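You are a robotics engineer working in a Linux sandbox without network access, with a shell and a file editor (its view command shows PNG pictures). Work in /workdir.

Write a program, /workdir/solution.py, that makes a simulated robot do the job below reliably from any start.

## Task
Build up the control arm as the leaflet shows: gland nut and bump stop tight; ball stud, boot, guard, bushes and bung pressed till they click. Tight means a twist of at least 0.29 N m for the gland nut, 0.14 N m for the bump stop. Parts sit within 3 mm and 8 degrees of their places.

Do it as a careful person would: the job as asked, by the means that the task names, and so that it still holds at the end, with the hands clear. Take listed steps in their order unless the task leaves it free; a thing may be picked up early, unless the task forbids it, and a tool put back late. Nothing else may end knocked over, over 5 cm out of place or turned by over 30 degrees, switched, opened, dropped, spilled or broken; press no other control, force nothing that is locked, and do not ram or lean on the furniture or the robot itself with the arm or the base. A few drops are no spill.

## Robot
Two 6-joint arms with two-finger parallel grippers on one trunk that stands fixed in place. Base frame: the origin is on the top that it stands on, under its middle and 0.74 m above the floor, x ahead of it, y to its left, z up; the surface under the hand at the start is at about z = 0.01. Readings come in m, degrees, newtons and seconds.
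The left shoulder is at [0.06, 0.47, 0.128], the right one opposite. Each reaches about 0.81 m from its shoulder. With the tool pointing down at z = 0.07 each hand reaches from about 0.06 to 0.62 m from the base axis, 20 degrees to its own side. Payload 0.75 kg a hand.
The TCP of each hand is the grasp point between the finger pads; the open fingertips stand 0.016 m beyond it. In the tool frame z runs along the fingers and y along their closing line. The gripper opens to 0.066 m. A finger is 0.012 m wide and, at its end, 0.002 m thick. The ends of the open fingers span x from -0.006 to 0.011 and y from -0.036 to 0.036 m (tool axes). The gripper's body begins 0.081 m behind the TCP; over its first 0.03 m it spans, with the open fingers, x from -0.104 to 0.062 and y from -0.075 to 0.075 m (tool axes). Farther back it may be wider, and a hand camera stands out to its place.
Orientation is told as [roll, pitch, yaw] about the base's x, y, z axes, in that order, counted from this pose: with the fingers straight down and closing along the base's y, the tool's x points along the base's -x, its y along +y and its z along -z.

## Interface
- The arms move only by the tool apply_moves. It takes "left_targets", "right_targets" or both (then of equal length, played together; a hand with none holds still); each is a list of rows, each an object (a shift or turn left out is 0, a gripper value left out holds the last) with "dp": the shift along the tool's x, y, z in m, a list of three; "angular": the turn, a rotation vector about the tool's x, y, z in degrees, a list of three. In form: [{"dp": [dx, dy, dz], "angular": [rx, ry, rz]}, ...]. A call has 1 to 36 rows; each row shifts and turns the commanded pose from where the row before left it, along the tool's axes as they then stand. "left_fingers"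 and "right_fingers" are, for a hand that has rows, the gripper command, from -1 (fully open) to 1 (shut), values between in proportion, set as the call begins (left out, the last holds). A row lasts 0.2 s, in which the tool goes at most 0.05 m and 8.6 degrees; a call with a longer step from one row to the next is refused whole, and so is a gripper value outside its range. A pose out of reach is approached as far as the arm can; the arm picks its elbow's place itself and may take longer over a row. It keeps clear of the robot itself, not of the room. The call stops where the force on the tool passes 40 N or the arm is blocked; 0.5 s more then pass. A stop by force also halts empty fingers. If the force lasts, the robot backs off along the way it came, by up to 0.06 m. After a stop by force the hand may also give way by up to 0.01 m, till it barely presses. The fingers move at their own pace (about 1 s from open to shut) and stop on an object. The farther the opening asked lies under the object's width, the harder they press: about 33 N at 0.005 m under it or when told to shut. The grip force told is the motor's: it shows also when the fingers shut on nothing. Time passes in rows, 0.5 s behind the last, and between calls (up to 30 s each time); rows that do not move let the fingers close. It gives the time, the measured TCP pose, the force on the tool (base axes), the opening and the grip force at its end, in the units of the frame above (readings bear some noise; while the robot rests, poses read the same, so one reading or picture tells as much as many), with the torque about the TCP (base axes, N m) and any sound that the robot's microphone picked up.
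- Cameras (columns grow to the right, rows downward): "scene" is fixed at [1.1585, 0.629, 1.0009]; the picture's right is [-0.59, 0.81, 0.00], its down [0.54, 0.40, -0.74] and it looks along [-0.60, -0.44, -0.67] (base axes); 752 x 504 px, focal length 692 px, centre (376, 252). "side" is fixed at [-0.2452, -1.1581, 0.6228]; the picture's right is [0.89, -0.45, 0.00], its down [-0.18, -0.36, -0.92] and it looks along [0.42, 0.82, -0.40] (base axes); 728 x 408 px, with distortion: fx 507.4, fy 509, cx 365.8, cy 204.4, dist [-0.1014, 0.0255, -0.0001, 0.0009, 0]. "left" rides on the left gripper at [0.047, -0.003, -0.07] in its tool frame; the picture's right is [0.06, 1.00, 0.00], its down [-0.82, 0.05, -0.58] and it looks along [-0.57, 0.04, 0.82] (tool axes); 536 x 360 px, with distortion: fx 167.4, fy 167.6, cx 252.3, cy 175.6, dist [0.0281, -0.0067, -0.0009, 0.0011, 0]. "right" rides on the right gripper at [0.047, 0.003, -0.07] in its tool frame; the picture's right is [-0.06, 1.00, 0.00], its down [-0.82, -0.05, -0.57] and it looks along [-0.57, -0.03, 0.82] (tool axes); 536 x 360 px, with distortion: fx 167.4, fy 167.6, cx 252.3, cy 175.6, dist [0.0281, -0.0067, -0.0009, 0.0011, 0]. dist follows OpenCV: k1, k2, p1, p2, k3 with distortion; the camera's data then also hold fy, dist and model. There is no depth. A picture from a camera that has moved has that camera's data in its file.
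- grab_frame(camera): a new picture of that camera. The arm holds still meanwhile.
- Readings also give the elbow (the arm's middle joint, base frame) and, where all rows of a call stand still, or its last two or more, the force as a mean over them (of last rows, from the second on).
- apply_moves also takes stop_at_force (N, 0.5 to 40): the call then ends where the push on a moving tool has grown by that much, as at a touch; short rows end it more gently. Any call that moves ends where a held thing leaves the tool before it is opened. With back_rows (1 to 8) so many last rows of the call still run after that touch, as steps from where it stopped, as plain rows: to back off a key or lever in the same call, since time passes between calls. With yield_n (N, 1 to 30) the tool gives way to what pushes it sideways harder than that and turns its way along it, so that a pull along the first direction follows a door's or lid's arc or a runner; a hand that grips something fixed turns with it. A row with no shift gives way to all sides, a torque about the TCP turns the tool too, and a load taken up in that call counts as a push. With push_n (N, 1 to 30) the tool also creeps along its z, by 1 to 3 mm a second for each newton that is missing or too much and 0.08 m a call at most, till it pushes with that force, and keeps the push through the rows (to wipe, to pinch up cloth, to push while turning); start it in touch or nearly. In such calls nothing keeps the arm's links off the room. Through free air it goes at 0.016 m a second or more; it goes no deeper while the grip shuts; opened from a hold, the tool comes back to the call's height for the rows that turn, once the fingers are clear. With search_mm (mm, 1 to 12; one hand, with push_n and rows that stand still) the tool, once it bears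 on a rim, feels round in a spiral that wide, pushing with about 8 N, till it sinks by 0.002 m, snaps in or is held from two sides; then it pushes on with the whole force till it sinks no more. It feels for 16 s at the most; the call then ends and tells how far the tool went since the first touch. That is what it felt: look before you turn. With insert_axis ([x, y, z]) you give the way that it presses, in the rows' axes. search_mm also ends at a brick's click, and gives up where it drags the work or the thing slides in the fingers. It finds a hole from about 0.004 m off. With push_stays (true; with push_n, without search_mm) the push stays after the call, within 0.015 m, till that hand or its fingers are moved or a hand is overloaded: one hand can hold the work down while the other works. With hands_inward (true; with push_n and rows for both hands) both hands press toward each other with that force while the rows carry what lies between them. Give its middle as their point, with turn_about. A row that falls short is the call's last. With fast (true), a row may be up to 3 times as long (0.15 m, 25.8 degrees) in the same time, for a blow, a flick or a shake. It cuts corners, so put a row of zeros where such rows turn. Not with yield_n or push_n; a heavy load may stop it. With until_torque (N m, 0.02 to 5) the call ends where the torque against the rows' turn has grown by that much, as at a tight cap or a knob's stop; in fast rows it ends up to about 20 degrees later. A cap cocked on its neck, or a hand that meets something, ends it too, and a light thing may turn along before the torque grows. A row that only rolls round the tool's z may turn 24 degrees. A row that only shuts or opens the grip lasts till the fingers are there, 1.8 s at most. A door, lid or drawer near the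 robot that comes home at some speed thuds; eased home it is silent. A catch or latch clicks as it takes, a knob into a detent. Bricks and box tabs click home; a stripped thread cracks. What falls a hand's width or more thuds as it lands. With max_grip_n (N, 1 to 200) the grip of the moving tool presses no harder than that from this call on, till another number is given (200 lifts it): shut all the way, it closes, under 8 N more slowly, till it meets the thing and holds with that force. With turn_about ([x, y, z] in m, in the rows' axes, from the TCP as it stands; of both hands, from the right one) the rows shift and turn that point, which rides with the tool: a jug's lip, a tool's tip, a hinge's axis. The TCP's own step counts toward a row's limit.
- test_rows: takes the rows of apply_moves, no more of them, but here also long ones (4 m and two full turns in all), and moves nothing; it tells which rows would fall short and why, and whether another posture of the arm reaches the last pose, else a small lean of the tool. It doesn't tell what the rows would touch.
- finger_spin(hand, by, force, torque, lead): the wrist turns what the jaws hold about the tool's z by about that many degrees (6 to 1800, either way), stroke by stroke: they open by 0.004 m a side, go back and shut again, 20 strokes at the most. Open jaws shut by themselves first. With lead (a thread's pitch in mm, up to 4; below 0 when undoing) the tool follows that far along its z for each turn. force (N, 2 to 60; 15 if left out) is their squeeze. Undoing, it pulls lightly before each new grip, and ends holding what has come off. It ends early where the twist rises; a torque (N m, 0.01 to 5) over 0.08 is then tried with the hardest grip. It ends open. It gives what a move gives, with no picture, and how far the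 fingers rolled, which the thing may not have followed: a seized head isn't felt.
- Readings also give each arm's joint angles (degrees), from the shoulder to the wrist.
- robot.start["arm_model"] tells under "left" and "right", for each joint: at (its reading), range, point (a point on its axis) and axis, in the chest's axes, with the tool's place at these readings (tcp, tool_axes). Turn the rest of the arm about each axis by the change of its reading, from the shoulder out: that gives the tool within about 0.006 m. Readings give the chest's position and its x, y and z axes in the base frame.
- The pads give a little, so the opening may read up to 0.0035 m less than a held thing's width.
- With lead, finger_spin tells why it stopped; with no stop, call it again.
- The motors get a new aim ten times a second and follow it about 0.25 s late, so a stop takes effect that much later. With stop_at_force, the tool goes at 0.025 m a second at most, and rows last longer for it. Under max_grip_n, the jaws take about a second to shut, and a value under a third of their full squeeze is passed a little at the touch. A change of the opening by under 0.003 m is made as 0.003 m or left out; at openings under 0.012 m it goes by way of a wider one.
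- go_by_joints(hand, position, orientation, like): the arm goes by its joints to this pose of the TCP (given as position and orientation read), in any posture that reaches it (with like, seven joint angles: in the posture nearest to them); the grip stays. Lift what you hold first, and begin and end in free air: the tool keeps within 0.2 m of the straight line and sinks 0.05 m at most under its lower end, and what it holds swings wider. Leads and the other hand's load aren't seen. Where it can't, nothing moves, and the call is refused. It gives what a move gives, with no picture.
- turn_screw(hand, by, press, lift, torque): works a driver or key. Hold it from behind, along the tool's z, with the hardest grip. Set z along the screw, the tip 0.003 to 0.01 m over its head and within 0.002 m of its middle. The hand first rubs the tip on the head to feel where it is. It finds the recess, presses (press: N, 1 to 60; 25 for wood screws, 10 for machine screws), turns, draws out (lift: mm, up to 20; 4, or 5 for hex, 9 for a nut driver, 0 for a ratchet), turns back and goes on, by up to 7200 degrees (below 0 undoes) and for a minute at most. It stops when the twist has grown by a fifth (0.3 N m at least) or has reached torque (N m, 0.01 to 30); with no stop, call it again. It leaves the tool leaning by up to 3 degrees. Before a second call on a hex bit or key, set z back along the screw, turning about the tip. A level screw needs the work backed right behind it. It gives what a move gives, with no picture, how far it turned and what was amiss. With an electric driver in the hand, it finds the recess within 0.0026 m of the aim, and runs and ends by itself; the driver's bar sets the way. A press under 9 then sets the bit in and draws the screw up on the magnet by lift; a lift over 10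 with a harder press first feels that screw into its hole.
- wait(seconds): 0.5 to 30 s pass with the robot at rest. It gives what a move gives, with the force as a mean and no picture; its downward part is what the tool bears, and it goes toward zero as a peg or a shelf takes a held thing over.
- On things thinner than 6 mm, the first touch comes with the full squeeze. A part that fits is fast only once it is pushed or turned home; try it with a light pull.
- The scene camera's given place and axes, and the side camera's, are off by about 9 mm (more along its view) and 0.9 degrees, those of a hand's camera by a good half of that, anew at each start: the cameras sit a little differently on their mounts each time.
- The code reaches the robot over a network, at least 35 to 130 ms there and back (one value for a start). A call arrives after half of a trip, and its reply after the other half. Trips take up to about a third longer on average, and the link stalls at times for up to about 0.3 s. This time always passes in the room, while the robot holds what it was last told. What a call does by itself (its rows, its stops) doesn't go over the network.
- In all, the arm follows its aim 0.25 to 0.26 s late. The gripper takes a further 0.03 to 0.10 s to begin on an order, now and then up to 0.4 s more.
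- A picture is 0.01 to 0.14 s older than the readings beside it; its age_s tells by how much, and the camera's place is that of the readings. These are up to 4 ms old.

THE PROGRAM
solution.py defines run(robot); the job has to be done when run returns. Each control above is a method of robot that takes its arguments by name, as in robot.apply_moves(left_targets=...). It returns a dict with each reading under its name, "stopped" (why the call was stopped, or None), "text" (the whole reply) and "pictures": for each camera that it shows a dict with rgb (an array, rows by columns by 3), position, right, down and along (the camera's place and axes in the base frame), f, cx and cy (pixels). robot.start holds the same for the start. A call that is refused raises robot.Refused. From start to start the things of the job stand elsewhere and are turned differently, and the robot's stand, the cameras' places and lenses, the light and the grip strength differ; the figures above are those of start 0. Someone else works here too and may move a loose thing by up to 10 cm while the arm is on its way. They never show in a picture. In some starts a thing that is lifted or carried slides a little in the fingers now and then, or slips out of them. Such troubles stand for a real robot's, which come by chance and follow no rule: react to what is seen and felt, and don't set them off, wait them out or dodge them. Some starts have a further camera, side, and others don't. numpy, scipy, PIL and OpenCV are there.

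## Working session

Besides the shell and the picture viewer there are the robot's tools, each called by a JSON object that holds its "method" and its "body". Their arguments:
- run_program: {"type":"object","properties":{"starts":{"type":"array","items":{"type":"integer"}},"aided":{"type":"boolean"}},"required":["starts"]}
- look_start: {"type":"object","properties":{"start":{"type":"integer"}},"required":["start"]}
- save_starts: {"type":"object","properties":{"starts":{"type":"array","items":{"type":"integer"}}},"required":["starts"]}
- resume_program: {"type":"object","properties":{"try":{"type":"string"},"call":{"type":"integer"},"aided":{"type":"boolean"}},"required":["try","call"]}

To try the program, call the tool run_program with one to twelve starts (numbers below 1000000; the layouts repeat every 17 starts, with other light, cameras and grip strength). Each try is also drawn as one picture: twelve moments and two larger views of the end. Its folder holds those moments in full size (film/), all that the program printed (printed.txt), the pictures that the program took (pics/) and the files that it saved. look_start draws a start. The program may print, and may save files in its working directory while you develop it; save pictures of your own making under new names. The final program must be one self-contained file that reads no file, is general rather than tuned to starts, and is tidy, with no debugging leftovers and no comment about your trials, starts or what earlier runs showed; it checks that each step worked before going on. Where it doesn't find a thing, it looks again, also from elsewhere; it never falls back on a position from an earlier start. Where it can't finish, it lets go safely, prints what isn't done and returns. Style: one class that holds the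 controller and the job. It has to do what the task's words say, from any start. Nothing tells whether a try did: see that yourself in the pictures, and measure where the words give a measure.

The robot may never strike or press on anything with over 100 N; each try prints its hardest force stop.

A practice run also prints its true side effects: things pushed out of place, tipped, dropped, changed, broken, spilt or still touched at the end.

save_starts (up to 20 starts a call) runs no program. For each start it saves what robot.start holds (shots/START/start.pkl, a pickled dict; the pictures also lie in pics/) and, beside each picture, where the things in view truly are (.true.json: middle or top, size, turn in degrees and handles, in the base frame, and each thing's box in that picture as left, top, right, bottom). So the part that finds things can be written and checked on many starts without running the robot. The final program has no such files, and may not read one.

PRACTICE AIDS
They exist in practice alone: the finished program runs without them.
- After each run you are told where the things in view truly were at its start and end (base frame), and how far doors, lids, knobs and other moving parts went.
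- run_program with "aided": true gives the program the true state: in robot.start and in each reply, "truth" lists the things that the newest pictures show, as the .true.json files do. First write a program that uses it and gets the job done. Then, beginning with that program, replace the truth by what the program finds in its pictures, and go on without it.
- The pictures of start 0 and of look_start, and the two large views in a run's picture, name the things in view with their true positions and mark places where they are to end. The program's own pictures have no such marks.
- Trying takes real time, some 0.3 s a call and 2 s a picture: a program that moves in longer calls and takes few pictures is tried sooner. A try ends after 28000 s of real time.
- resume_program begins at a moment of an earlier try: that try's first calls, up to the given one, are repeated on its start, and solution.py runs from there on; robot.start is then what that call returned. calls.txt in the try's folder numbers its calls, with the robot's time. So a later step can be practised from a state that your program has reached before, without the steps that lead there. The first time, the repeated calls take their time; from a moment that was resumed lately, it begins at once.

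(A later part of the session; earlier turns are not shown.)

{"method": "run_program", "body": {"starts": [1,2,3,4,5,6,7,8,10,12,13,14], "aided": true}}

```text
start 1: the program ran to its end; ended at 1176 s after 576 calls; force stops 0; side effects: none; picture: runs/014_start1/film.png
truly, at the start (base frame, m): ball cup middle [0.483, 0.424, 0.009], turned 147.0 degrees; bearing ring middle [0.273, 0.297, 0.005], turned -122.0 degrees; bush sleeve middle [0.473, -0.327, 0.024], turned -149.0 degrees; bush sleeve middle [0.489, -0.209, 0.024], turned 117.0 degrees; ball stud middle [0.167, 0.244, 0.047], turned -28.0 degrees; gland nut middle [0.533, 0.187, 0.009], turned -165.0 degrees; joint boot middle [0.603, 0.294, 0.012], turned -129.0 degrees; stud guard middle [0.431, 0.559, 0.033], turned 97.0 degrees; small arm bush middle [0.218, -0.293, 0.022], turned -95.0 degrees; large arm bush middle [0.303, -0.386, 0.022], turned 133.0 degrees; bump stop middle [0.401, -0.377, 0.02], turned -155.0 degrees; drain bung middle [0.543, -0.179, 0.01], turned 45.0 degrees; leaflet middle [0.692, -0.015, 0.133], turned -94.0 degrees
truly, at the end (base frame, m): ball cup middle [0.335, 0.15, 0.046], turned 102.0 degrees; bearing ring middle [0.335, 0.15, 0.059], turned -123.0 degrees; bush sleeve middle [0.435, -0.155, 0.046], turned -120.0 degrees; bush sleeve middle [0.31, -0.085, 0.046], turned -172.0 degrees; ball stud middle [0.335, 0.15, 0.089], turned -11.0 degrees; gland nut middle [0.335, 0.15, 0.065], turned 154.0 degrees; joint boot middle [0.335, 0.15, 0.081], turned -157.0 degrees; stud guard middle [0.335, 0.15, 0.104], turned 37.0 degrees; small arm bush middle [0.31, -0.085, 0.045], turned -77.0 degrees; large arm bush middle [0.435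, -0.155, 0.045], turned 163.0 degrees; bump stop middle [0.333, 0.055, 0.074], turned -62.0 degrees; drain bung middle [0.388, -0.074, 0.069], turned 60.0 degrees; parts bin middle [0.715, -0.53, 0.063], turned -88.0 degrees
gland nut: it slipped out of the fingers; trying again
Stopped, since the drain bung didn't go home. Not done: drain bung.

start 2: the program ran to its end; ended at 1181 s after 615 calls; force stops 0; side effects: none; picture: runs/014_start2/film.png
truly, at the start (base frame, m): ball cup middle [0.372, 0.42, 0.009], turned 157.0 degrees; bearing ring middle [0.172, 0.128, 0.005], turned 135.0 degrees; bush sleeve middle [0.491, -0.113, 0.024], turned -93.0 degrees; bush sleeve middle [0.336, -0.355, 0.024], turned 171.0 degrees; ball stud middle [0.295, 0.323, 0.047], turned -147.0 degrees; gland nut middle [0.51, 0.198, 0.009], turned -176.0 degrees; joint boot middle [0.149, 0.347, 0.012], turned -148.0 degrees; stud guard middle [0.222, 0.411, 0.033], turned 79.0 degrees; small arm bush middle [0.507, -0.04, 0.022], turned 33.0 degrees; large arm bush middle [0.095, -0.242, 0.022], turned -102.0 degrees; bump stop middle [0.371, -0.213, 0.02], turned -133.0 degrees; drain bung middle [0.296, -0.468, 0.01], turned 171.0 degrees; leaflet middle [0.676, 0.011, 0.133], turned -89.0 degrees
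truly, at the end (base frame, m): ball cup middle [0.285, 0.2, 0.046], turned 128.0 degrees; bearing ring middle [0.285, 0.2, 0.059], turned 104.0 degrees; bush sleeve middle [0.385, -0.105, 0.046], turned -85.0 degrees; bush sleeve middle [0.259, -0.035, 0.046], turned -152.0 degrees; ball stud middle [0.285, 0.2, 0.089], turned -160.0 degrees; gland nut middle [0.285, 0.2, 0.065], turned 24.0 degrees; joint boot middle [0.285, 0.2, 0.081], turned -149.0 degrees; stud guard middle [0.285, 0.2, 0.104], turned 50.0 degrees; small arm bush middle [0.26, -0.035, 0.045], turned 48.0 degrees; large arm bush middle [0.385, -0.105, 0.045], turned -121.0 degrees; bump stop middle [0.283, 0.105, 0.074], turned -78.0 degrees; drain bung middle [0.337, -0.025, 0.069], turned -130.0 degrees; parts bin middle [0.665, -0.48, 0.063], turned -88.0 degrees
large arm bush: it caught on the way into its seat; trying again
Stopped, since the drain bung didn't go home. Not done: drain bung.

start 3: the simulator could not run this start; take another

start 4: the simulator could not run this start; take another

start 5: the simulator could not run this start; take another

start 6: the simulator could not run this start; take another

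start 7: the simulator could not run this start; take another

start 8: the simulator could not run this start; take another

start 10: the program ran to its end; ended at 978 s after 492 calls; force stops 0; side effects: none; picture: runs/014_start10/film.png
truly, at the start (base frame, m): ball cup middle [0.542, 0.347, 0.009], turned -115.0 degrees; bearing ring middle [0.202, 0.286, 0.005], turned -27.0 degrees; bush sleeve middle [0.17, -0.265, 0.024], turned -87.0 degrees; bush sleeve middle [0.395, -0.374, 0.024], turned 140.0 degrees; ball stud middle [0.116, 0.257, 0.047], turned 169.0 degrees; gland nut middle [0.425, 0.029, 0.009], turned 66.0 degrees; joint boot middle [0.397, 0.196, 0.012], turned -87.0 degrees; stud guard middle [0.433, 0.275, 0.033], turned 174.0 degrees; small arm bush middle [0.202, -0.373, 0.022], turned -90.0 degrees; large arm bush middle [0.126, -0.107, 0.022], turned -159.0 degrees; bump stop middle [0.39, -0.303, 0.02], turned -108.0 degrees; drain bung middle [0.443, -0.16, 0.01], turned -138.0 degrees; leaflet middle [0.594, -0.062, 0.133], turned -95.0 degrees
truly, at the end (base frame, m): ball cup middle [0.235, 0.099, 0.046], turned -157.0 degrees; bearing ring middle [0.235, 0.1, 0.059], turned -25.0 degrees; bush sleeve middle [0.21, -0.135, 0.046], turned -72.0 degrees; bush sleeve middle [0.335, -0.205, 0.046], turned 124.0 degrees; ball stud middle [0.235, 0.099, 0.089], turned -174.0 degrees; gland nut middle [0.235, 0.1, 0.065], turned 12.0 degrees; joint boot middle [0.235, 0.1, 0.081], turned -176.0 degrees; stud guard middle [0.235, 0.099, 0.104], turned 143.0 degrees; small arm bush middle [0.21, -0.135, 0.045], turned -60.0 degrees; large arm bush middle [0.335, -0.205, 0.045], turned 125.0 degrees;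 bump stop middle [0.233, 0.005, 0.075], turned -128.0 degrees; drain bung middle [0.288, -0.124, 0.069], turned -100.0 degrees; parts bin middle [0.615, -0.58, 0.063], turned -88.0 degrees
drain bung: the fingers didn't get round it; trying again
Stopped, since the drain bung didn't go home. Not done: drain bung.

start 12: the simulator could not run this start; take another

start 13: the simulator could not run this start; take another

start 14: the simulator could not run this start; take another
```

```bash
cd /workdir/runs; du -sh 014*; ls -la 014_start3 014_start1 | head -50; cd ../dev; for s in 1 2 10; do echo == $s; W=170 ./lg 14 $s 1 700 'PRINT|STEP|heard|screw|search_mm|stopped'; done
```

```text
90M	014_start1
72M	014_start10
8.6M	014_start12
8.7M	014_start13
8.9M	014_start14
78M	014_start2
9.1M	014_start3
8.9M	014_start4
8.6M	014_start5
9.1M	014_start6
9.0M	014_start7
9.5M	014_start8
014_start1:
total 61168
drwxr-xr-x  4 agent agent     4096 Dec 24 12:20 .
drwxr-xr-x 40 agent agent     4096 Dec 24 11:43 ..
-rw-r--r--  1 agent agent    13615 Jan  1  1970 calls.txt
drwxr-xr-x  2 agent agent     4096 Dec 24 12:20 film
-rw-r--r--  1 agent agent  1326645 Jan  1  1970 film.png
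-rw-r--r--  1 agent agent 60731682 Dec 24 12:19 log.pkl
-rw-r--r--  1 agent agent    57476 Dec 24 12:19 out.txt
drwxr-xr-x  2 agent agent    12288 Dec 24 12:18 pics
-rw-r--r--  1 agent agent      123 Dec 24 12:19 printed.txt
-rw-r--r--  1 agent agent    76493 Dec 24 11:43 solution.py
-rw-r--r--  1 agent agent    31689 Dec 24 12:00 state_120.pkl
-rw-r--r--  1 agent agent    31317 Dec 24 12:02 state_158.pkl
-rw-r--r--  1 agent agent    30931 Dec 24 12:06 state_253.pkl
-rw-r--r--  1 agent agent    30559 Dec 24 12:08 state_287.pkl
-rw-r--r--  1 agent agent    30187 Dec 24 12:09 state_322.pkl
-rw-r--r--  1 agent agent    29815 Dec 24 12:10 state_359.pkl
-rw-r--r--  1 agent agent    29443 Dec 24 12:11 state_399.pkl
-rw-r--r--  1 agent agent    29071 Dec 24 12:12 state_434.pkl
-rw-r--r--  1 agent agent    28699 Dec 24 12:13 state_470.pkl
-rw-r--r--  1 agent agent    28312 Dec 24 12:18 state_534.pkl
-rw-r--r--  1 agent agent    32386 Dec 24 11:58 state_55.pkl
-rw-r--r--  1 agent agent    32015 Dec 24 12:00 state_91.pkl

014_start3:
total 96
drwxr-xr-x  4 agent agent  4096 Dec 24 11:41 .
drwxr-xr-x 40 agent agent  4096 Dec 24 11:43 ..
drwxr-xr-x  2 agent agent  4096 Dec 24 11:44 .link
-rw-r--r--  1 agent agent  2892 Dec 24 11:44 out.txt
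drwxr-xr-x  2 agent agent  4096 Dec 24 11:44 pics
-rw-r--r--  1 agent agent     0 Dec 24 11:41 printed.txt
-rw-r--r--  1 agent agent 76493 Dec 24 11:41 solution.py
== 1
[55 92s] CHECKPOINT 55 STEP ball cup
[91 172s] CHECKPOINT 91 STEP ball stud
[115 205s] . l press_home/exert part [0.9 -1.8 42.6 -0.3 0.4] w10.8 F [-0.4, 1.6, 18.4] {'heard': 'snap'}
[120 212s] CHECKPOINT 120 STEP bearing ring
[158 264s] CHECKPOINT 158 STEP gland nut
[170 281s] . l hover/travel part [495.1 174.7 117.8 0.8 -0.4] w0.0 F [0.9, -0.6, 0.4] {'stopped': 'stopped in row 4 (left hand): the held thing left the tool; the command
[170 281s] PRINT gland nut: it slipped out of the fingers; trying again
[239 475s] . l screw tip [3.3 -1.8 58.4 -0. 0.] w65.8 F [0.3, 0.8, -0.2] {'fingers rolled': 1060.0, 'strokes': 7}
[240 499s] . l screw tip [-0.7 -0.4 58.4 -0.4 0.1] w66.0 F [-0.2, 0.6, 0.3] {'stopped': 'the twist at the wrist rose to the torque asked for', 'fingers rolled': 31.0, 'st
[253 516s] CHECKPOINT 253 STEP joint boot
[281 559s] . l press_home/exert part [-0.2 -1.8 69.5 -0.2 0.5] w38.0 F [0.6, -2.8, 18.5] {'heard': 'snap'}
[287 567s] CHECKPOINT 287 STEP stud guard
[318 611s] . l press_home/exert part [0.3 -0.9 72.3 -0.4 0.5] w43.7 F [-0.1, 0.8, 21.7] {'heard': 'snap'}
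[322 616s] CHECKPOINT 322 STEP large arm bush
[343 665s] . r engage/press part [2.8 0.6 24. -0.4 -0.4] w55.4 F [2.0, 3.0, 5.7] {'push_n': 7, 'search_mm': 3} {'the right tool went since the first touch': [0.0007, 0.00
[355 681s] . r probe/press_home/exert tip [-0.9 -0.3 68.7 -0.3 -0.] w29.9 F [-1.6, 0.9, 20.3] {'heard': 'snap'}
[359 685s] CHECKPOINT 359 STEP small arm bush
[394 731s] . r probe/press_home/exert tip [2. 3.1 68. -0.9 -1.] w27.8 F [-0.1, 1.2, 20.5] {'heard': 'snap'}
[399 737s] CHECKPOINT 399 STEP bush sleeve
[434 784s] CHECKPOINT 434 STEP bush sleeve
[470 835s] CHECKPOINT 470 STEP bump stop
[518 972s] . l screw tip [0.6 -0.5 76.2 -0.6 0.4] w66.0 F [-1.3, 1.3, -1.3] {'fingers rolled': 710.0, 'strokes': 5}
[519 1036s] . l screw tip [1.4 -1.1 61.6 -0.8 0.5] w47.1 F [-0.4, 0.2, -0.9] {'fingers rolled': 540.0, 'strokes': 7}
[520 1078s] . l screw tip [-0.4 0.5 57.8 -1. 0.7] w66.0 F [0.3, -0.7, -0.5] {'stopped': 'the twist at the wrist rose to the torque asked for', 'fingers rolled': 180.0, 's
[534 1097s] CHECKPOINT 534 STEP drain bung
[555 1130s] . r engage/sink part [-0.4 -1. 63. 0.1 0.2] w21.4 F [-2.4, -4.5, -0.7] {'stopped': "stopped in row 2 (right hand): the force on the tool changed by as much as
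[559 1151s] . r engage/press part [0.2 -0.5 57.9 -0.9 -1.6] w21.4 F [8.0, 12.4, 5.1] {'push_n': 7, 'search_mm': 3} {'the right tool went since the first touch': [-0.0006,
[573 1169s] PRINT Stopped, since the drain bung didn't go home. Not done: drain bung.
== 2
[55 101s] CHECKPOINT 55 STEP ball cup
[86 175s] CHECKPOINT 86 STEP ball stud
[110 207s] . l press_home/exert part [1. -2.2 43. -0.4 0.6] w10.5 F [0.6, -0.5, 18.1] {'heard': 'snap'}
[115 213s] CHECKPOINT 115 STEP bearing ring
[152 263s] CHECKPOINT 152 STEP gland nut
[178 362s] . l screw tip [3.4 -1.7 62.8 -0.3 0.3] w65.4 F [-0.7, -0.7, 0.5] {'fingers rolled': 1050.0, 'strokes': 7}
[179 396s] . l screw tip [-1.6 0.5 60.8 -0.8 0.8] w66.0 F [0.1, -0.5, 0.9] {'stopped': 'the twist at the wrist rose to the torque asked for', 'fingers rolled': 193.0, 'st
[187 406s] . l probe/sink tip [-0.3 1.3 71.3 -1.4 1.9] w38.1 F [-0.5, 0.7, 0.6] {'stopped': "stopped in row 2 (left hand): the force on the tool changed by as much as was
[193 413s] CHECKPOINT 193 STEP joint boot
[220 453s] . l press_home/exert part [0.5 -2. 69.4 -0.5 0.5] w36.9 F [5.6, -5.8, 17.9] {'heard': 'snap'}
[225 460s] CHECKPOINT 225 STEP stud guard
[256 501s] . l press_home/exert part [0.1 -0.7 72.8 -0.2 0.3] w44.1 F [0.7, -1.7, 20.9] {'heard': 'snap'}
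[261 508s] CHECKPOINT 261 STEP large arm bush
[282 556s] . r engage/press part [3.3 3.2 54.3 -1.5 -0.9] w55.2 F [8.0, 5.0, 8.8] {'push_n': 7, 'search_mm': 3} {'the right tool went since the first touch': [0.0012, 0.0
[285 560s] . r engage/sink part [4.5 5.1 49.9 -0.5 -0.9] w55.2 F [-0.8, -0.6, -1.7] {'stopped': "stopped in row 3 (right hand): the force on the tool changed by as much a
[286 562s] . r engage/sink part [4.7 5.2 49.8 -0.8 -1.] w55.2 F [-1.1, -0.8, -3.8] {'stopped': "stopped in row 4 (right hand): the force on the tool changed by as much as
[287 564s] . r engage/sink part [4.2 4.6 49.8 -0.1 -0.2] w55.2 F [-1.7, -1.4, -4.6] {'stopped': "stopped in row 4 (right hand): the force on the tool changed by as much a
[288 565s] . r engage/sink part [4. 4.2 49.8 0.1 0.2] w55.2 F [-1.5, -1.8, -4.6] {'stopped': "stopped in row 4 (right hand): the force on the tool changed by as much as w
[289 567s] . r engage/sink part [4.1 4.5 49.8 -0.1 -0.2] w55.2 F [-2.0, -1.2, -5.1] {'stopped': "stopped in row 4 (right hand): the force on the tool changed by as much a
[290 569s] . r engage/sink part [4.1 4.3 49.7 -0. -0.] w55.2 F [-0.6, -1.4, -2.9] {'stopped': "stopped in row 4 (right hand): the force on the tool changed by as much as 
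[291 570s] . r engage/sink part [4. 4.3 49.7 0.1 0.] w55.2 F [-0.5, -2.0, -3.7] {'stopped': "stopped in row 4 (right hand): the force on the tool changed by as much as wa
[292 572s] . r engage/sink part [3.8 4. 49.7 0.3 0.3] w55.2 F [-1.2, -0.8, -3.9] {'stopped': "stopped in row 4 (right hand): the force on the tool changed by as much as w
[293 573s] . r engage/sink part [3.9 4. 49.6 0.2 0.2] w55.2 F [-2.5, -2.4, -3.5] {'stopped': "stopped in row 4 (right hand): the force on the tool changed by as much as w
[294 575s] . r engage/sink part [4.2 4.3 49.5 -0.2 -0.1] w55.2 F [-1.5, -1.3, -4.3] {'stopped': "stopped in row 4 (right hand): the force on the tool changed by as much a
[295 577s] . r engage/sink part [4. 4.1 49.5 -0.2 0.1] w55.2 F [-1.7, -1.1, -5.3] {'stopped': "stopped in row 4 (right hand): the force on the tool changed by as much as 
[296 578s] . r engage/sink part [3.9 4.1 49.5 -0. 0.1] w55.2 F [-1.9, -2.3, -5.1] {'stopped': "stopped in row 4 (right hand): the force on the tool changed by as much as 
[297 580s] . r engage/sink part [4. 4.1 49.5 -0.2 -0.] w54.9 F [-1.4, -2.0, -3.7] {'stopped': "stopped in row 4 (right hand): the force on the tool changed by as much as 
[299 599s] . r engage/press part [4.6 4.5 48.3 -0.6 -0.4] w54.9 F [2.0, 1.6, 8.1] {'push_n': 7, 'search_mm': 3} {'the right tool went since the first touch': [-0.0002, -0
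[299 599s] PRINT large arm bush: it caught on the way into its seat; trying again
[333 653s] . r engage/press part [4.6 3.7 49.6 -0.8 -1.] w53.7 F [-1.1, -0.6, -1.9] {'push_n': 7, 'search_mm': 3} {'stopped': 'stopped in row 6 (right hand): it sank and 
[335 656s] . r engage/sink part [4.4 3.5 49.2 -0.3 -0.5] w53.7 F [-1.3, 0.6, -2.6] {'stopped': "stopped in row 3 (right hand): the force on the tool changed by as much as
[336 658s] . r engage/sink part [4.1 3.2 49.2 0.3 0.2] w53.7 F [-1.7, -2.2, -4.8] {'stopped': "stopped in row 4 (right hand): the force on the tool changed by as much as 
[337 660s] . r engage/sink part [4.1 3.3 49.2 0.2 0.] w53.7 F [-2.1, -1.5, -5.3] {'stopped': "stopped in row 4 (right hand): the force on the tool changed by as much as w
[338 661s] . r engage/sink part [4.2 3.4 49.1 0.1 -0.] w53.7 F [-1.2, -2.4, -3.8] {'stopped': "stopped in row 4 (right hand): the force on the tool changed by as much as 
[339 663s] . r engage/sink part [4.3 3.5 49.1 -0. -0.2] w53.7 F [-1.6, -2.1, -3.9] {'stopped': "stopped in row 4 (right hand): the force on the tool changed by as much as
[340 665s] . r engage/sink part [4.3 3.3 49. -0.1 0.] w53.7 F [-0.4, -0.7, -3.1] {'stopped': "stopped in row 4 (right hand): the force on the tool changed by as much as w
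[341 667s] . r engage/sink part [4.3 3.4 49. -0.2 0.] w53.7 F [-1.6, -1.7, -2.8] {'stopped': "stopped in row 4 (right hand): the force on the tool changed by as much as w
[342 669s] . r engage/sink part [4.3 3.4 49. -0.2 0.2] w53.7 F [-1.5, 0.2, -1.4] {'stopped': "stopped in row 4 (right hand): the force on the tool changed by as much as w
[343 670s] . r engage/sink part [4.2 3.3 48.9 -0.2 0.2] w53.7 F [-1.6, -2.4, -2.5] {'stopped': "stopped in row 4 (right hand): the force on the tool changed by as much as
[344 672s] . r engage/sink part [4.3 3.3 48.9 -0. -0.] w53.7 F [-1.4, -1.7, -4.5] {'stopped': "stopped in row 4 (right hand): the force on the tool changed by as much as 
[345 674s] . r engage/sink part [4.1 3. 49. 0.3 0.3] w53.7 F [-1.6, -1.7, -4.2] {'stopped': "stopped in row 4 (right hand): the force on the tool changed by as much as wa
[346 675s] . r engage/sink part [4.3 3.3 48.9 0.1 -0.] w53.7 F [-1.7, -1.8, -4.5] {'stopped': "stopped in row 4 (right hand): the force on the tool changed by as much as 
[347 677s] . r engage/sink part [4.3 3.4 48.8 -0. -0.2] w53.7 F [-1.9, -2.0, -4.7] {'stopped': "stopped in row 4 (right hand): the force on the tool changed by as much as
[349 695s] . r engage/press part [2.6 1.5 44.5 0.3 0.2] w53.7 F [1.5, 2.7, 5.5] {'push_n': 7, 'search_mm': 3} {'stopped': 'stopped in row 6 (right hand): it sank and bear
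[353 706s] . r engage/press part [3.8 2.1 23.8 -3.2 -3.1] w53.7 F [-1.1, -1.8, -0.5] {'push_n': 7, 'search_mm': 3} {'stopped': 'stopped in row 6 (right hand): it sank and
[366 722s] . r probe/press_home/exert tip [-1. -0.3 69.2 0.3 0.3] w29.4 F [-0.6, -0.9, 19.1] {'heard': 'snap'}
[371 727s] CHECKPOINT 371 STEP small arm bush
[432 806s] . r probe/press_home/exert tip [1. -0. 68.4 -0.7 -0.9] w27.9 F [1.2, -0.1, 21.7] {'heard': 'snap'}
[437 812s] CHECKPOINT 437 STEP bush sleeve
[474 859s] CHECKPOINT 474 STEP bush sleeve
[495 900s] . r engage/press part [-0. -0.6 41.7 -0.3 -0.1] w16.8 F [0.8, 1.6, 3.8] {'push_n': 7, 'search_mm': 3} {'stopped': 'stopped in row 6 (right hand): it sank and b
[509 916s] CHECKPOINT 509 STEP bump stop
[555 1052s] . l screw tip [1.4 -1.2 60.3 -0.5 1.3] w50.7 F [-0.2, 0.1, -0.2] {'fingers rolled': 1060.0, 'strokes': 7}
[556 1090s] . l screw tip [1.5 -0.7 58.9 -0.3 1.2] w50.4 F [0.0, -0.4, -0.5] {'stopped': 'the twist at the wrist rose to the torque asked for', 'fingers rolled': 368.0, '
[571 1108s] CHECKPOINT 571 STEP drain bung
[592 1148s] . r engage/press part [1.3 0.4 58.1 0.2 0.3] w21.3 F [-1.9, -2.5, 1.8] {'push_n': 7, 'search_mm': 3} {'stopped': 'stopped in row 6 (right hand): it sank and b
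[612 1172s] PRINT Stopped, since the drain bung didn't go home. Not done: drain bung.
== 10
[55 100s] CHECKPOINT 55 STEP ball cup
[75 160s] . l engage/press part [1. 1. 56.7 0.5 -0.4] w34.6 F [-0.6, 0.7, 2.4] {'push_n': 7, 'search_mm': 3} {'stopped': 'stopped in row 6 (left hand): it sank and bears 
[90 179s] CHECKPOINT 90 STEP ball stud
[114 211s] . l press_home/exert part [1.1 0. 43.1 -0.1 0.5] w10.8 F [1.1, -0.9, 20.1] {'heard': 'snap'}
[118 216s] CHECKPOINT 118 STEP bearing ring
[156 266s] CHECKPOINT 156 STEP gland nut
[182 363s] . l screw tip [3.9 -0.2 58.4 0.3 2.1] w65.3 F [1.1, -0.5, -0.4] {'fingers rolled': 1060.0, 'strokes': 7}
[183 388s] . l screw tip [-1.1 3.6 59.1 -0.5 2.3] w65.5 F [-0.1, 0.2, -0.8] {'stopped': 'the twist at the wrist rose to the torque asked for', 'fingers rolled': 59.0, 'st
[196 403s] CHECKPOINT 196 STEP joint boot
[225 446s] . l press_home/exert part [2.5 -0.4 67.2 -0.1 0.] w38.2 F [0.9, 1.2, 20.0] {'heard': 'snap'}
[230 452s] CHECKPOINT 230 STEP stud guard
[262 495s] . l press_home/exert part [1.3 1.3 72.8 0.1 -0.] w43.7 F [1.9, -0.9, 20.2] {'heard': 'snap'}
[267 501s] CHECKPOINT 267 STEP large arm bush
[301 550s] . r probe/press_home/exert tip [-2.3 -0. 68.6 -0.6 -0.8] w30.0 F [2.5, 2.8, 25.4] {'heard': 'snap'}
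[305 555s] CHECKPOINT 305 STEP small arm bush
[322 576s] . r engage/sink part [-0.4 0.1 56.6 -0.1 0.] w47.3 F [-1.2, -0.2, -1.7] {'stopped': "stopped in row 2 (right hand): the force on the tool changed by as much as
[340 598s] . r probe/press_home/exert tip [-2. -0.1 68.3 -0.5 -0.4] w28.1 F [-0.5, 1.8, 34.3] {'heard': 'snap'}
[344 602s] CHECKPOINT 344 STEP bush sleeve
[379 646s] CHECKPOINT 379 STEP bush sleeve
[400 678s] . r engage/press part [-0.8 1.6 43. 0.3 -0.1] w16.8 F [0.7, -1.8, 0.9] {'push_n': 7, 'search_mm': 3} {'stopped': 'stopped in row 6 (right hand): it sank and be
[414 694s] CHECKPOINT 414 STEP bump stop
[435 793s] . r screw tip [-1.7 -7.9 72.5 -1. -0.2] w66.0 F [2.3, 4.4, 0.1] {'fingers rolled': 700.0, 'strokes': 5}
[436 887s] . r screw tip [-0.9 3.4 53.7 -0.3 0.7] w65.8 F [0.9, 2.9, 1.0] {'stopped': 'the twist at the wrist rose to the torque asked for', 'fingers rolled': 441.0, 'str
[450 904s] CHECKPOINT 450 STEP drain bung
[454 910s] PRINT drain bung: the fingers didn't get round it; trying again
[478 958s] . r engage/press part [-0.4 0.7 57.5 0.1 0.7] w21.4 F [-3.0, -9.0, 8.7] {'push_n': 7, 'search_mm': 3} {'the right tool went since the first touch': [0.0002, 0.
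[489 971s] PRINT Stopped, since the drain bung didn't go home. Not done: drain bung.
```

```bash
cat /sys/fs/cgroup/memory.events /sys/fs/cgroup/memory.max /sys/fs/cgroup/memory.peak 2>/dev/null; dmesg 2>/dev/null | tail -5 | cut -c1-200; free -m; cd /workdir/runs; for s in 3 4 5 6 7 8 12 13 14; do tail -n1 014_start$s/out.txt | cut -c1-80; done; ps aux --sort=-rss | head -5 | cut -c1-150
```

```text
               total        used        free      shared  buff/cache   available
Mem:            3987         377        3464          13         367        3609
Swap:              0           0           0
[55 94s]   . l survey/tour/park/travel tip [315.2 501.5 206.    0.1   0.3] w66.1
[55 89s]   . l survey/tour/park/travel tip [314.5 501.4 208.2   0.3   0.3] w66.0
[55 91s]   . l survey/tour/park/travel tip [316.8 500.4 205.3   0.1   0.3] w66.0
[55 95s]   . l survey/tour/park/travel tip [315.1 501.  206.7   0.6   0.2] w65.9
[55 90s]   . l survey/tour/park/travel tip [316.2 501.4 207.    0.3   0.5] w65.9
[55 91s]   . l survey/tour/park/travel tip [315.2 500.9 206.6  -0.1   0.2] w66.0
[55 88s]   . l survey/tour/park/travel tip [317.2 500.8 207.    0.5   0.4] w65.9
[55 93s]   . l survey/tour/park/travel tip [313.5 500.9 208.8   0.4   0.4] w66.0
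[55 93s]   . l survey/tour/park/travel tip [314.2 501.1 207.1   0.1   0.4] w66.1
USER       PID %CPU %MEM    VSZ   RSS TTY      STAT START   TIME COMMAND
root         1  0.6  0.3  65948 13524 ?        S<Ll 09:18   1:10 /process_api --firecracker-init --addr 0.0.0.0:2024 --max-ws-buffer-size 32768 --bloc
agent     2388  0.0  0.1   7112  4220 ?        R    12:22   0:00 ps aux --sort=-rss
agent      444  0.0  0.0   6076  3540 ?        Ss   09:18   0:00 bash /dev/fd/3
```

```bash
cd /workdir/dev; W=150 ./lg 14 1 470 600 | grep -v 'pick/sink'; W=150 ./lg 14 2 261 284; W=150 ./lg 14 10 414 450
```

```text
[470 835s] . r lift tip [-0.2 -0.2 85.8 -1.6 -2.2] w15.9 F [-0.1, -0.5, -0.9] 
[470 835s] CHECKPOINT 470 STEP bump stop
[470 835s] plan bstop(0.404,-0.377)0.91 right move cost 20.0 lean 0 q [15. 13. 116. 0. 51. 0.]
[471 838s] . r approach/travel tip [405.4 -374.5 99.9 0.9 1.7] w65.5 F [1.1, 0.0, 1.1] 
[472 838s] scan + bstop(0.403,-0.377)0.77 -
[473 841s] . r pick tip [402.9 -375.7 52.1 -0.1 0.5] w65.5 F [0.7, 0.2, 1.9] 
[474 841s] close bstop(0.402,-0.377)0.79 lift 0.3 [([0.401, -0.377, 0.02], 0)]
[480 850s] . r pick/exert tip [401.1 -375.9 2.8 0.2 0.3] w32.2 F [-1.9, -0.3, 1.1] 
[481 851s] . r pick tip [401.1 -375.9 2.7 0.2 0.3] w32.2 F [-1.0, -0.3, 2.9] 
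[482 852s] . r pick/lift part [397.5 -376.6 30.4 1.3 0.3] w32.2 F [-0.9, -0.2, -3.8] 
[483 852s] inhand ('0.88/53', [0.1, -0.2, -0.2, -0.1, 0.2, 0.0]) ('0.89/53', [0.2, -0.2, -0.3, -0.1, 0.3, -0.0]) grip 2.3 at [0.398, -0.377, 0.051] [(
[484 857s] . r put_down/travel part [194.9 -10. 76. -1.8 0.] w32.2 F [-0.5, 0.6, 1.0] 
[485 857s] inhand ('0.94/56', [0.0, 0.1, -0.0, -0.0, 0.0, 0.0]) ('0.93/56', [0.1, 0.1, -0.1, -0.0, 0.0, -0.0]) grip 2.2 at [0.194, -0.01, 0.096] [([0.
[485 857s] scan + -
[486 859s] . r put_down/sink part [191.2 -9.3 67.2 -0.2 -0.] w32.2 F [0.6, 2.2, 1.2] 
[487 861s] . r put_down/sink part [189.8 -9.6 54. 0.2 0.1] w32.2 F [0.2, 0.6, 0.6] 
[488 863s] . r put_down/sink part [190.5 -9.7 34.1 -0. -0.1] w32.2 F [0.0, 1.6, 0.7] 
[489 865s] . r put_down/sink part [190.8 -9.7 13.5 -0. -0.1] w32.2 F [0.7, 1.4, 0.9] 
[490 866s] . r put_down/sink part [190.3 -11. 5.6 -0. -0.1] w32.2 F [0.3, 0.8, 1.8] 
[491 867s] . r put_down/sink part [189.5 -13.5 -0.2 0.1 0.8] w32.2 F [-1.2, -3.6, 0.4] 
[492 869s] . r put_down/press part [189.5 -13.3 -0.2 0.1 0.8] w32.2 F [-1.0, -2.9, 4.9] {'push_n': 3} 
[493 871s] . r put_down/let_go/relax/exert part [189.6 -13.2 -0.2 0.1 0.7] w32.2 F [0.0, -1.5, 2.5] 
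[494 872s] . r put_down/let_go tip [189. -13.3 1.7 -0.2 -0.2] w55.2 F [-0.1, 1.2, 1.2] 
[495 874s] . r put_down/let_go/lift tip [188.4 -16.5 48.2 -0.7 -1.8] w55.2 F [0.0, -0.2, -2.1] 
[495 874s] plan bstop(0.190,-0.010)0.50 left fit cost 0.0 lean 0 q [-75. 36. 77. 0. 67. 0.]
[496 880s] . r approach/make_room/park/travel tip [320.8 -499.4 202.2 0. 2.4] w55.2 F [3.7, 0.3, 0.6] 
[497 886s] . l approach/travel tip [190.8 -7.9 87.3 0.5 0.7] w65.8 F [0.5, -1.0, 1.8] 
[498 886s] scan + bstop(0.189,-0.013)0.76 -
[499 888s] . l pick tip [189.3 -11.8 51.2 -0. 0.2] w65.8 F [0.0, -0.7, 1.4] 
[500 888s] close bstop(0.189,-0.013)0.80 lift 0.3 [([0.192, -0.013, 0.02], 0)]
[506 896s] . l pick/exert tip [187.7 -11.7 2.1 -0.1 0.3] w32.0 F [-0.1, 1.3, 1.0] 
[507 898s] . l pick tip [187.7 -11.6 2.1 -0.1 0.3] w32.0 F [-1.3, 1.5, 0.5] 
[508 899s] . l pick/lift part [188. -8.7 24.8 0.3 -1.6] w32.0 F [0.0, 0.0, -3.2] 
[509 899s] inhand ('0.93/53', [-1.1, 0.1, -0.4, -0.0, 0.3, -0.0]) ('0.89/51', [-1.1, 0.1, -0.3, -0.0, 0.7, -0.0]) grip 1.4 at [0.188, -0.01, 0.045] [(
[510 902s] . l hover/travel part [331.8 55.6 105.6 0.5 0.8] w32.0 F [2.2, -3.8, -0.3] 
[511 904s] . l hover part [333.1 53.5 90.9 -0.8 1.1] w32.0 F [0.5, -0.2, 1.9] 
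[512 904s] inhand ('0.86/49', [0.1, 0.1, 0.2, 0.1, 0.1, -0.0]) ('0.95/53', [0.3, 0.0, -0.5, 0.1, -1.3, -0.0]) grip 1.6 at [0.333, 0.054, 0.111] [([0.3
[512 904s] local [-1. 0.1 -0.8 -0.3 0.] 0.77/210
[513 906s] . l engage/sink part [1.1 -1.4 82.5 -0.2 0.3] w32.0 F [0.0, 0.7, 0.5] 
[514 907s] . l engage/sink part [-0.4 0.6 68.2 0.2 -0.4] w32.0 F [0.3, 0.3, 0.2] 
[515 908s] . l engage/sink part [-0.4 0.2 64.3 0. -0.2] w32.0 F [0.4, -1.0, 0.8] 
[516 910s] . l engage/sink part [0.4 -0.2 61.8 -0.2 0.1] w32.0 F [1.4, -0.5, 0.9] 
[517 912s] . l engage/press part [0.7 -0.8 60.6 -0.2 0.3] w32.0 F [-0.8, 1.5, 4.2] {'push_n': 5} 
[518 972s] . l screw tip [0.6 -0.5 76.2 -0.6 0.4] w66.0 F [-1.3, 1.3, -1.3] {'fingers rolled': 710.0, 'strokes': 5}
[519 1036s] . l screw tip [1.4 -1.1 61.6 -0.8 0.5] w47.1 F [-0.4, 0.2, -0.9] {'fingers rolled': 540.0, 'strokes': 7}
[520 1078s] . l screw tip [-0.4 0.5 57.8 -1. 0.7] w66.0 F [0.3, -0.7, -0.5] {'stopped': 'the twist at the wrist rose to the torque asked for', 'finger
[521 1080s] . l let_go tip [-1.5 0.1 57.6 -1.2 0.7] w55.0 F [0.2, -0.6, 0.6] 
[522 1081s] . l let_go/lift tip [-1.1 1.5 100.8 -1.7 1.8] w55.0 F [0.4, -0.6, -2.2] 
[523 1083s] . l probe tip [-0.3 -0.8 115.9 -1.8 1.5] w0.0 F [0.5, -0.7, 0.8] 
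[524 1084s] . l probe tip [-0.1 -0.9 116.1 -1.7 1.5] w0.0 F [-0.4, -0.7, -1.1] 
[525 1085s] . l probe/sink tip [1.1 -1.7 112.3 -1.3 1.1] w0.0 F [2.1, -1.9, 1.3] 
[526 1087s] . l probe/sink tip [0.1 0.4 105.2 -1.5 1.5] w0.0 F [0.4, -1.9, 0.8] 
[527 1088s] . l probe/sink tip [0.9 0.4 104.2 -1.5 1.4] w0.0 F [0.4, -0.8, 1.2] 
[528 1089s] . l probe/sink tip [0.8 0.5 95.5 -1.9 2.1] w0.0 F [-1.4, 4.3, -0.2] 
[529 1090s] . l probe/sink tip [0.9 0.3 95.3 -1.8 2.] w0.0 F [-0.6, 0.0, 9.2] 
[530 1092s] . l probe/let_go/relax/exert tip [1.9 -1.1 95.3 -1.6 1.5] w0.0 F [1.3, -1.6, 3.4] 
[531 1093s] . l probe/let_go/relax/exert tip [2.2 -2.2 95.5 -1.4 1.3] w0.0 F [-0.1, -0.7, -1.0] 
[532 1094s] . l probe/let_go tip [2.3 -2.3 95.8 -1.4 1.2] w3.9 F [1.1, -2.0, -1.0] 
[533 1096s] . l probe/let_go/lift tip [2.5 -2.3 109.9 -1.5 1.5] w3.9 F [0.4, -0.3, -2.0] 
[534 1097s] . l lift tip [3. -2.9 114.8 -1.5 1.5] w3.9 F [0.1, -1.0, -1.6] 
[534 1097s] CHECKPOINT 534 STEP drain bung
[534 1097s] plan dbung(0.543,-0.179)0.94 right fit cost 1.5 lean 10 q [31. 41. 66. -0. 63. 1.]
[535 1102s] . l approach/make_room/park/travel tip [315.1 500.6 204.4 0.4 -2.] w3.9 F [2.4, 0.4, 1.6] 
[536 1106s] . r approach/travel tip [539.2 -181.2 67.4 8. 4.3] w66.0 F [-4.8, -2.8, -0.2] 
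[537 1106s] scan + dbung(0.541,-0.179)0.98 -
[538 1108s] . r pick tip [546.1 -177.6 38.2 9.4 5.] w66.0 F [1.4, 0.9, 1.9] 
[539 1108s] close dbung(0.540,-0.179)1.00 lift -0.0 [([0.543, -0.179, 0.01], 0)]
[544 1115s] . r pick/exert tip [540.5 -181.7 10.8 8.8 4.7] w21.4 F [-3.1, -2.0, 0.2] 
[545 1116s] . r pick tip [540.5 -181.7 10.8 8.8 4.7] w21.4 F [-2.3, -1.7, -0.1] 
[546 1117s] . r pick/lift part [538.7 -182.9 23.1 1.2 0.8] w21.4 F [0.8, 0.1, -2.3] 
[547 1117s] inhand ('0.89/28', [0.1, 0.0, -0.1, 0.0, 0.0, -0.0]) ('0.88/27', [0.3, -0.1, -0.5, 0.0, 0.1, -0.0]) grip 10.7 at [0.539, -0.183, 0.033] [(
[548 1120s] . r hover/travel part [388.7 -75.6 108.6 -0.9 0.1] w21.4 F [2.6, 2.8, -0.4] 
[549 1122s] . r hover part [387.1 -73.4 90. -1.1 -1.2] w21.4 F [1.1, 0.4, 1.6] 
[550 1122s] inhand ('1.00/32', [0.3, 0.2, -0.6, -0.0, -0.1, 0.0]) ('1.00/30', [0.6, 0.3, -1.2, -0.0, -0.9, -0.0]) grip 10.2 at [0.386, -0.074, 0.1] [(
[550 1122s] local [-1.1 0. -0.5 0.1 -0.3] 0.65/214
[551 1124s] . r engage/sink part [-0.1 0.6 81.1 -0.1 -0.1] w21.4 F [-0.3, -0.9, 0.4] 
[552 1126s] . r engage/sink part [-1.3 -0.7 67.6 0.3 0.3] w21.4 F [-1.5, -1.6, 0.2] 
[553 1127s] . r engage/sink part [-0.4 1.1 66.2 0.2 -0.1] w21.4 F [0.6, 0.0, 0.9] 
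[554 1128s] . r engage/sink part [0.9 1.3 63.7 -0.2 -0.2] w21.4 F [1.5, 0.4, 1.8] 
[555 1130s] . r engage/sink part [-0.4 -1. 63. 0.1 0.2] w21.4 F [-2.4, -4.5, -0.7] {'stopped': "stopped in row 2 (right hand): the force on the tool c
[556 1131s] . r engage/sink part [0.3 -0.3 61.8 0. 0.1] w21.4 F [-4.2, -4.5, 3.2] 
[557 1132s] . r engage/sink part [0.4 -0. 61.5 0. 0.1] w21.4 F [-4.7, -6.5, 8.2] 
[558 1134s] . r engage/press part [0.4 -0.2 61.6 0. 0.1] w21.4 F [-3.6, -4.7, 4.7] {'push_n': 5} 
[559 1151s] . r engage/press part [0.2 -0.5 57.9 -0.9 -1.6] w21.4 F [8.0, 12.4, 5.1] {'push_n': 7, 'search_mm': 3} {'the right tool went since the fir
[560 1153s] . r let_go/relax/exert part [0.7 -0. 58.2 -1.1 -1.8] w21.4 F [-5.9, -6.9, 3.2] 
[561 1154s] . r let_go/relax/exert part [0.8 0.5 58.5 -1.1 -1.9] w21.4 F [0.3, 2.8, -0.9] 
[562 1156s] . r let_go tip [1.1 -1.8 68.8 8.2 8.5] w43.5 F [1.1, 1.3, -0.7] 
[563 1157s] . r let_go/lift tip [-1. -4.5 83.8 7.7 7.7] w43.5 F [-0.2, 1.2, -2.9] 
[564 1158s] . r probe tip [2. -0.6 95.3 8. 8.] w4.8 F [-0.5, -1.6, -1.8] 
[565 1159s] . r probe tip [2.1 -0.7 96. 8.1 8.1] w4.8 F [-1.6, -0.7, -2.1] 
[566 1160s] . r probe/sink tip [2. 2.6 96.5 8.3 8.7] w4.8 F [0.5, -0.3, 0.3] 
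[567 1162s] . r probe/sink tip [0. 1.2 88.1 8. 8.2] w4.8 F [1.0, 0.4, 2.0] 
[568 1163s] . r probe/sink tip [-0. 0.3 81.7 8. 7.5] w4.8 F [-0.6, -0.7, 3.2] 
[569 1164s] . r probe/sink tip [0.3 1.1 81.7 8.1 7.9] w4.8 F [-1.7, -1.6, 9.0] 
[570 1165s] . r probe/let_go/relax/exert tip [0.4 1.4 81.7 7.9 8.] w4.8 F [-2.3, -2.8, 2.9] 
[571 1166s] . r probe/let_go/relax/exert tip [0.4 1.4 81.8 7.9 8.] w4.8 F [-0.8, -1.5, 2.2] 
[572 1168s] . r probe/let_go tip [-0. 1.7 81.9 7.9 8.1] w7.6 F [-0.8, 0.2, 1.1] 
[573 1169s] . r probe/let_go/lift tip [-2.2 -0.7 84. 7.1 7.3] w7.6 F [-0.8, -0.8, -1.8] 
[573 1169s] PRINT Stopped, since the drain bung didn't go home. Not done: drain bung.
[574 1170s] . r recover/let_go tip [382.2 -76.3 84.1 7.1 7.4] w17.7 F [-0.6, -0.1, -1.3] 
[575 1172s] . r recover/let_go/lift tip [383.6 -74.9 161.7 6.8 7.] w17.7 F [0.0, 0.9, -1.7] 
[576 1176s] . r park/travel tip [319.5 -502.9 204.6 1.1 2.] w17.7 F [3.1, -0.2, 0.5] 
[576 1176s] cpu 133
[261 508s] . l lift tip [-2.7 3.2 156.2 -1.1 1.8] w66.0 F [0.2, -1.0, -2.5] 
[261 508s] CHECKPOINT 261 STEP large arm bush
[261 508s] plan lbush(0.094,-0.242)0.95 right fit cost 0.0 lean 0 q [82. -13. 139. 0. 53. 7.]
[262 511s] . l approach/make_room/park/travel tip [320. 499.4 206.4 0.6 -1.4] w66.0 F [2.9, 0.1, 1.6] 
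[263 515s] . r approach/travel tip [95.9 -242.1 94.7 0.8 -0.6] w66.0 F [0.9, -0.1, 1.8] 
[264 515s] scan + lbush(0.093,-0.242)0.83 -
[265 517s] . r pick tip [93.8 -242.1 57. 0.3 0.2] w66.0 F [0.1, 1.1, 1.9] 
[266 517s] close lbush(0.093,-0.241)0.81 lift -0.0 [([0.095, -0.242, 0.022], 0)]
[267 519s] . r pick/sink tip [92.5 -240.9 48.9 -0.1 0.2] w66.0 F [0.7, 0.7, 2.2] 
[268 520s] . r pick/sink tip [92.6 -240. 40.8 -0.1 -0.] w66.0 F [0.8, 0.5, 1.7] 
[269 521s] . r pick/sink tip [92.7 -240.7 38.8 -0.1 -0.] w66.0 F [0.3, 0.9, 3.1] 
[270 523s] . r pick/exert tip [93.4 -241.5 38.2 -0. -0.2] w55.5 F [-0.7, -0.3, 0.0] 
[271 524s] . r pick tip [93.4 -241.5 38.2 -0. -0.2] w55.5 F [-0.5, -0.9, 0.6] 
[272 525s] . r pick/lift part [93.1 -244.8 34. 0.1 0.8] w55.5 F [0.0, 1.0, -4.2] 
[273 525s] inhand ('0.76/50', [-1.1, -0.0, 0.2, 0.1, 0.2, -0.0]) ('0.95/53', [0.4, -0.1, 0.3, 0.0, -3.9, 0.0]) grip 38.4 at [0.093, -0.244, 0.056] [([
[274 529s] . r hover/travel part [384. -103. 103.3 0.4 -0.7] w55.5 F [-3.5, -3.4, -2.9] 
[275 531s] . r hover part [385.1 -101.8 76.9 0.1 -0.7] w55.5 F [-0.1, 1.6, 0.8] 
[276 531s] inhand ('0.88/49', [-0.1, -0.1, 0.1, 0.0, 0.1, 0.0]) ('0.87/50', [-0.1, -0.1, 0.0, 0.0, 0.3, 0.0]) grip 38.4 at [0.385, -0.102, 0.099] [([0
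[276 531s] local [-0.5 -0.2 -1.2 0.2 -0.1] 0.74/228
[277 533s] . r engage/sink part [0.2 -0.2 67.1 0. 0.3] w55.5 F [1.1, 2.0, 0.0] 
[278 534s] . r engage/sink part [-0. -0.1 62.5 -0. 0.3] w55.5 F [0.4, 1.9, -0.1] 
[279 535s] . r engage/sink part [-1.4 0.6 58.2 0.2 0.1] w55.5 F [0.6, -0.3, -1.1] 
[280 537s] . r engage/sink part [0.9 2.1 57.2 -0.5 -0.6] w55.5 F [4.2, 2.5, 10.9] 
[281 538s] . r engage/press part [1.2 2.1 57.1 -0.6 -0.6] w55.2 F [2.0, 2.4, 4.8] {'push_n': 5} 
[282 556s] . r engage/press part [3.3 3.2 54.3 -1.5 -0.9] w55.2 F [8.0, 5.0, 8.8] {'push_n': 7, 'search_mm': 3} {'the right tool went since the first 
[283 557s] . r engage/relax/exert part [5.2 5.9 54. -2.2 -1.1] w55.2 F [-0.5, -2.2, -1.4] 
[284 558s] . r engage/sink part [4.9 5.9 52.4 -1.2 -0.9] w55.2 F [-2.2, -4.8, -1.0] 
[414 694s] . r lift tip [-0.5 -1.4 88.2 -1.3 -2.5] w15.8 F [0.3, 0.3, -2.4] 
[414 694s] CHECKPOINT 414 STEP bump stop
[414 694s] plan bstop(0.390,-0.304)0.91 right fit cost 0.3 lean 0 q [27. 15. 113. 0. 52. -48.]
[415 696s] . r approach/travel tip [391.3 -300.1 95.2 0.3 1.8] w65.5 F [-0.1, 0.4, 1.2] 
[416 696s] scan + bstop(0.391,-0.303)0.80 -
[417 698s] . r pick tip [390.9 -302. 55.2 0.1 -0.] w65.5 F [-0.1, 0.0, 1.8] 
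[418 698s] close bstop(0.390,-0.304)0.80 lift 0.2 [([0.39, -0.303, 0.02], 0)]
[419 700s] . r pick/sink tip [389.1 -303.1 47.6 0.2 -0.] w65.5 F [0.5, 0.5, 1.7] 
[420 702s] . r pick/sink tip [390.9 -302.2 32.5 0.2 -0.1] w65.5 F [-0.3, -0.1, 0.9] 
[421 703s] . r pick/sink tip [390.6 -305.1 14.9 -0.5 -0.] w65.5 F [0.8, 0.5, 0.7] 
[422 704s] . r pick/sink tip [391.1 -305.3 5.6 0.2 0.3] w65.5 F [0.2, 0.1, 0.7] 
[423 705s] . r pick/sink tip [389.9 -304.4 2.8 -0.1 0.1] w65.5 F [-0.3, 0.3, 1.1] 
[424 707s] . r pick/exert tip [389.7 -304.1 2.4 -0. -0.1] w32.9 F [-1.4, -0.8, 1.3] 
[425 708s] . r pick tip [389.6 -304. 2.4 -0. -0.1] w32.9 F [-0.1, -0.1, 0.4] 
[426 709s] . r pick/lift part [386.1 -305.7 30.6 1.4 0.7] w32.9 F [0.4, 0.1, -2.8] 
[427 709s] inhand ('0.91/52', [-0.4, -0.1, -0.9, -0.2, 0.5, 0.0]) ('0.80/46', [0.2, -0.0, -2.8, -0.0, -2.8, 0.0]) grip 1.4 at [0.387, -0.305, 0.051] [
[428 713s] . r hover/travel part [231.2 4.8 111.9 -1.6 -0.5] w32.9 F [-0.4, -0.3, 0.4] 
[429 715s] . r hover part [234.5 4.9 75.6 -0.3 -0.1] w32.9 F [0.8, 0.1, 0.7] 
[430 715s] inhand ('0.89/52', [0.2, 0.0, -0.1, -0.1, 0.4, 0.0]) ('0.89/52', [0.3, 0.0, 0.2, -0.1, 1.1, 0.0]) grip 1.3 at [0.234, 0.005, 0.096] [([0.23
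[430 715s] local [0.7 0.3 0.1 -0.1 0.2] 0.67/96
[431 717s] . r engage/sink part [0.3 -1.2 68.8 0. 0.1] w32.9 F [-0.7, -0.4, 1.0] 
[432 718s] . r engage/sink part [0.5 -0.4 64.6 0. 0.1] w32.9 F [0.5, 0.7, 1.5] 
[433 719s] . r engage/sink part [-1. 0.2 62.3 0.1 -0.] w33.1 F [0.6, 0.6, 0.8] 
[434 721s] . r engage/press part [-0.7 -0.1 60.6 0.2 0.] w32.6 F [-0.2, -1.8, 4.5] {'push_n': 5} 
[435 793s] . r screw tip [-1.7 -7.9 72.5 -1. -0.2] w66.0 F [2.3, 4.4, 0.1] {'fingers rolled': 700.0, 'strokes': 5}
[436 887s] . r screw tip [-0.9 3.4 53.7 -0.3 0.7] w65.8 F [0.9, 2.9, 1.0] {'stopped': 'the twist at the wrist rose to the torque asked for', 'fingers 
[437 889s] . r let_go tip [-1.3 2.5 53.6 -0.4 0.5] w54.7 F [-0.7, -1.3, -0.3] 
[438 891s] . r let_go/lift tip [-2.2 -0.7 99.4 -0.8 -0.7] w54.7 F [0.0, 0.6, -1.7] 
[439 892s] . r probe tip [-1.8 -0.2 110.1 -0.8 -0.7] w0.0 F [-0.1, 1.1, -1.6] 
[440 893s] . r probe tip [-0.9 -0.1 111.5 -0.8 -0.6] w0.0 F [-0.1, 0.1, -2.8] 
[441 894s] . r probe/sink tip [0.3 3.7 111.4 -0.5 0.3] w0.0 F [1.7, 4.1, 1.1] 
[442 896s] . r probe/sink tip [0.4 -0.3 103.9 -0.6 -0.4] w0.0 F [0.9, 1.5, 1.0] 
[443 897s] . r probe/sink tip [0.4 -0.6 100.4 -0.6 -0.4] w0.0 F [-0.5, 0.9, 1.1] 
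[444 898s] . r probe/sink tip [-0.3 -2.1 100.8 -0.9 -0.8] w0.0 F [-2.1, -4.6, -0.8] 
[445 899s] . r probe/sink tip [0.8 -0.2 97.7 -0.9 -0.9] w0.0 F [-1.9, -3.9, -0.4] 
[446 900s] . r probe/sink tip [1.3 1.4 96.5 -0.7 -0.1] w0.0 F [0.4, 1.0, 9.8] 
[447 901s] . r probe/let_go/relax/exert tip [1.9 2.2 97.8 -0.5 0.1] w0.0 F [-0.4, -1.3, 0.0] 
[448 902s] . r probe/let_go tip [2.5 4.8 97.8 -0.3 0.8] w4.1 F [1.0, 1.1, -0.1] 
[449 904s] . r probe/let_go/lift tip [2.2 3.3 107.8 -0.6 0.1] w4.1 F [-0.6, -1.0, -2.0] 
[450 904s] . r lift tip [2. 3.3 113.8 -0.6 0.1] w4.1 F [-0.1, -1.4, -2.2] 
[450 904s] CHECKPOINT 450 STEP drain bung
[450 904s] plan dbung(0.444,-0.161)0.95 right fit cost 0.5 lean 0 q [39. 34. 78. 0. 67. -6.]
```

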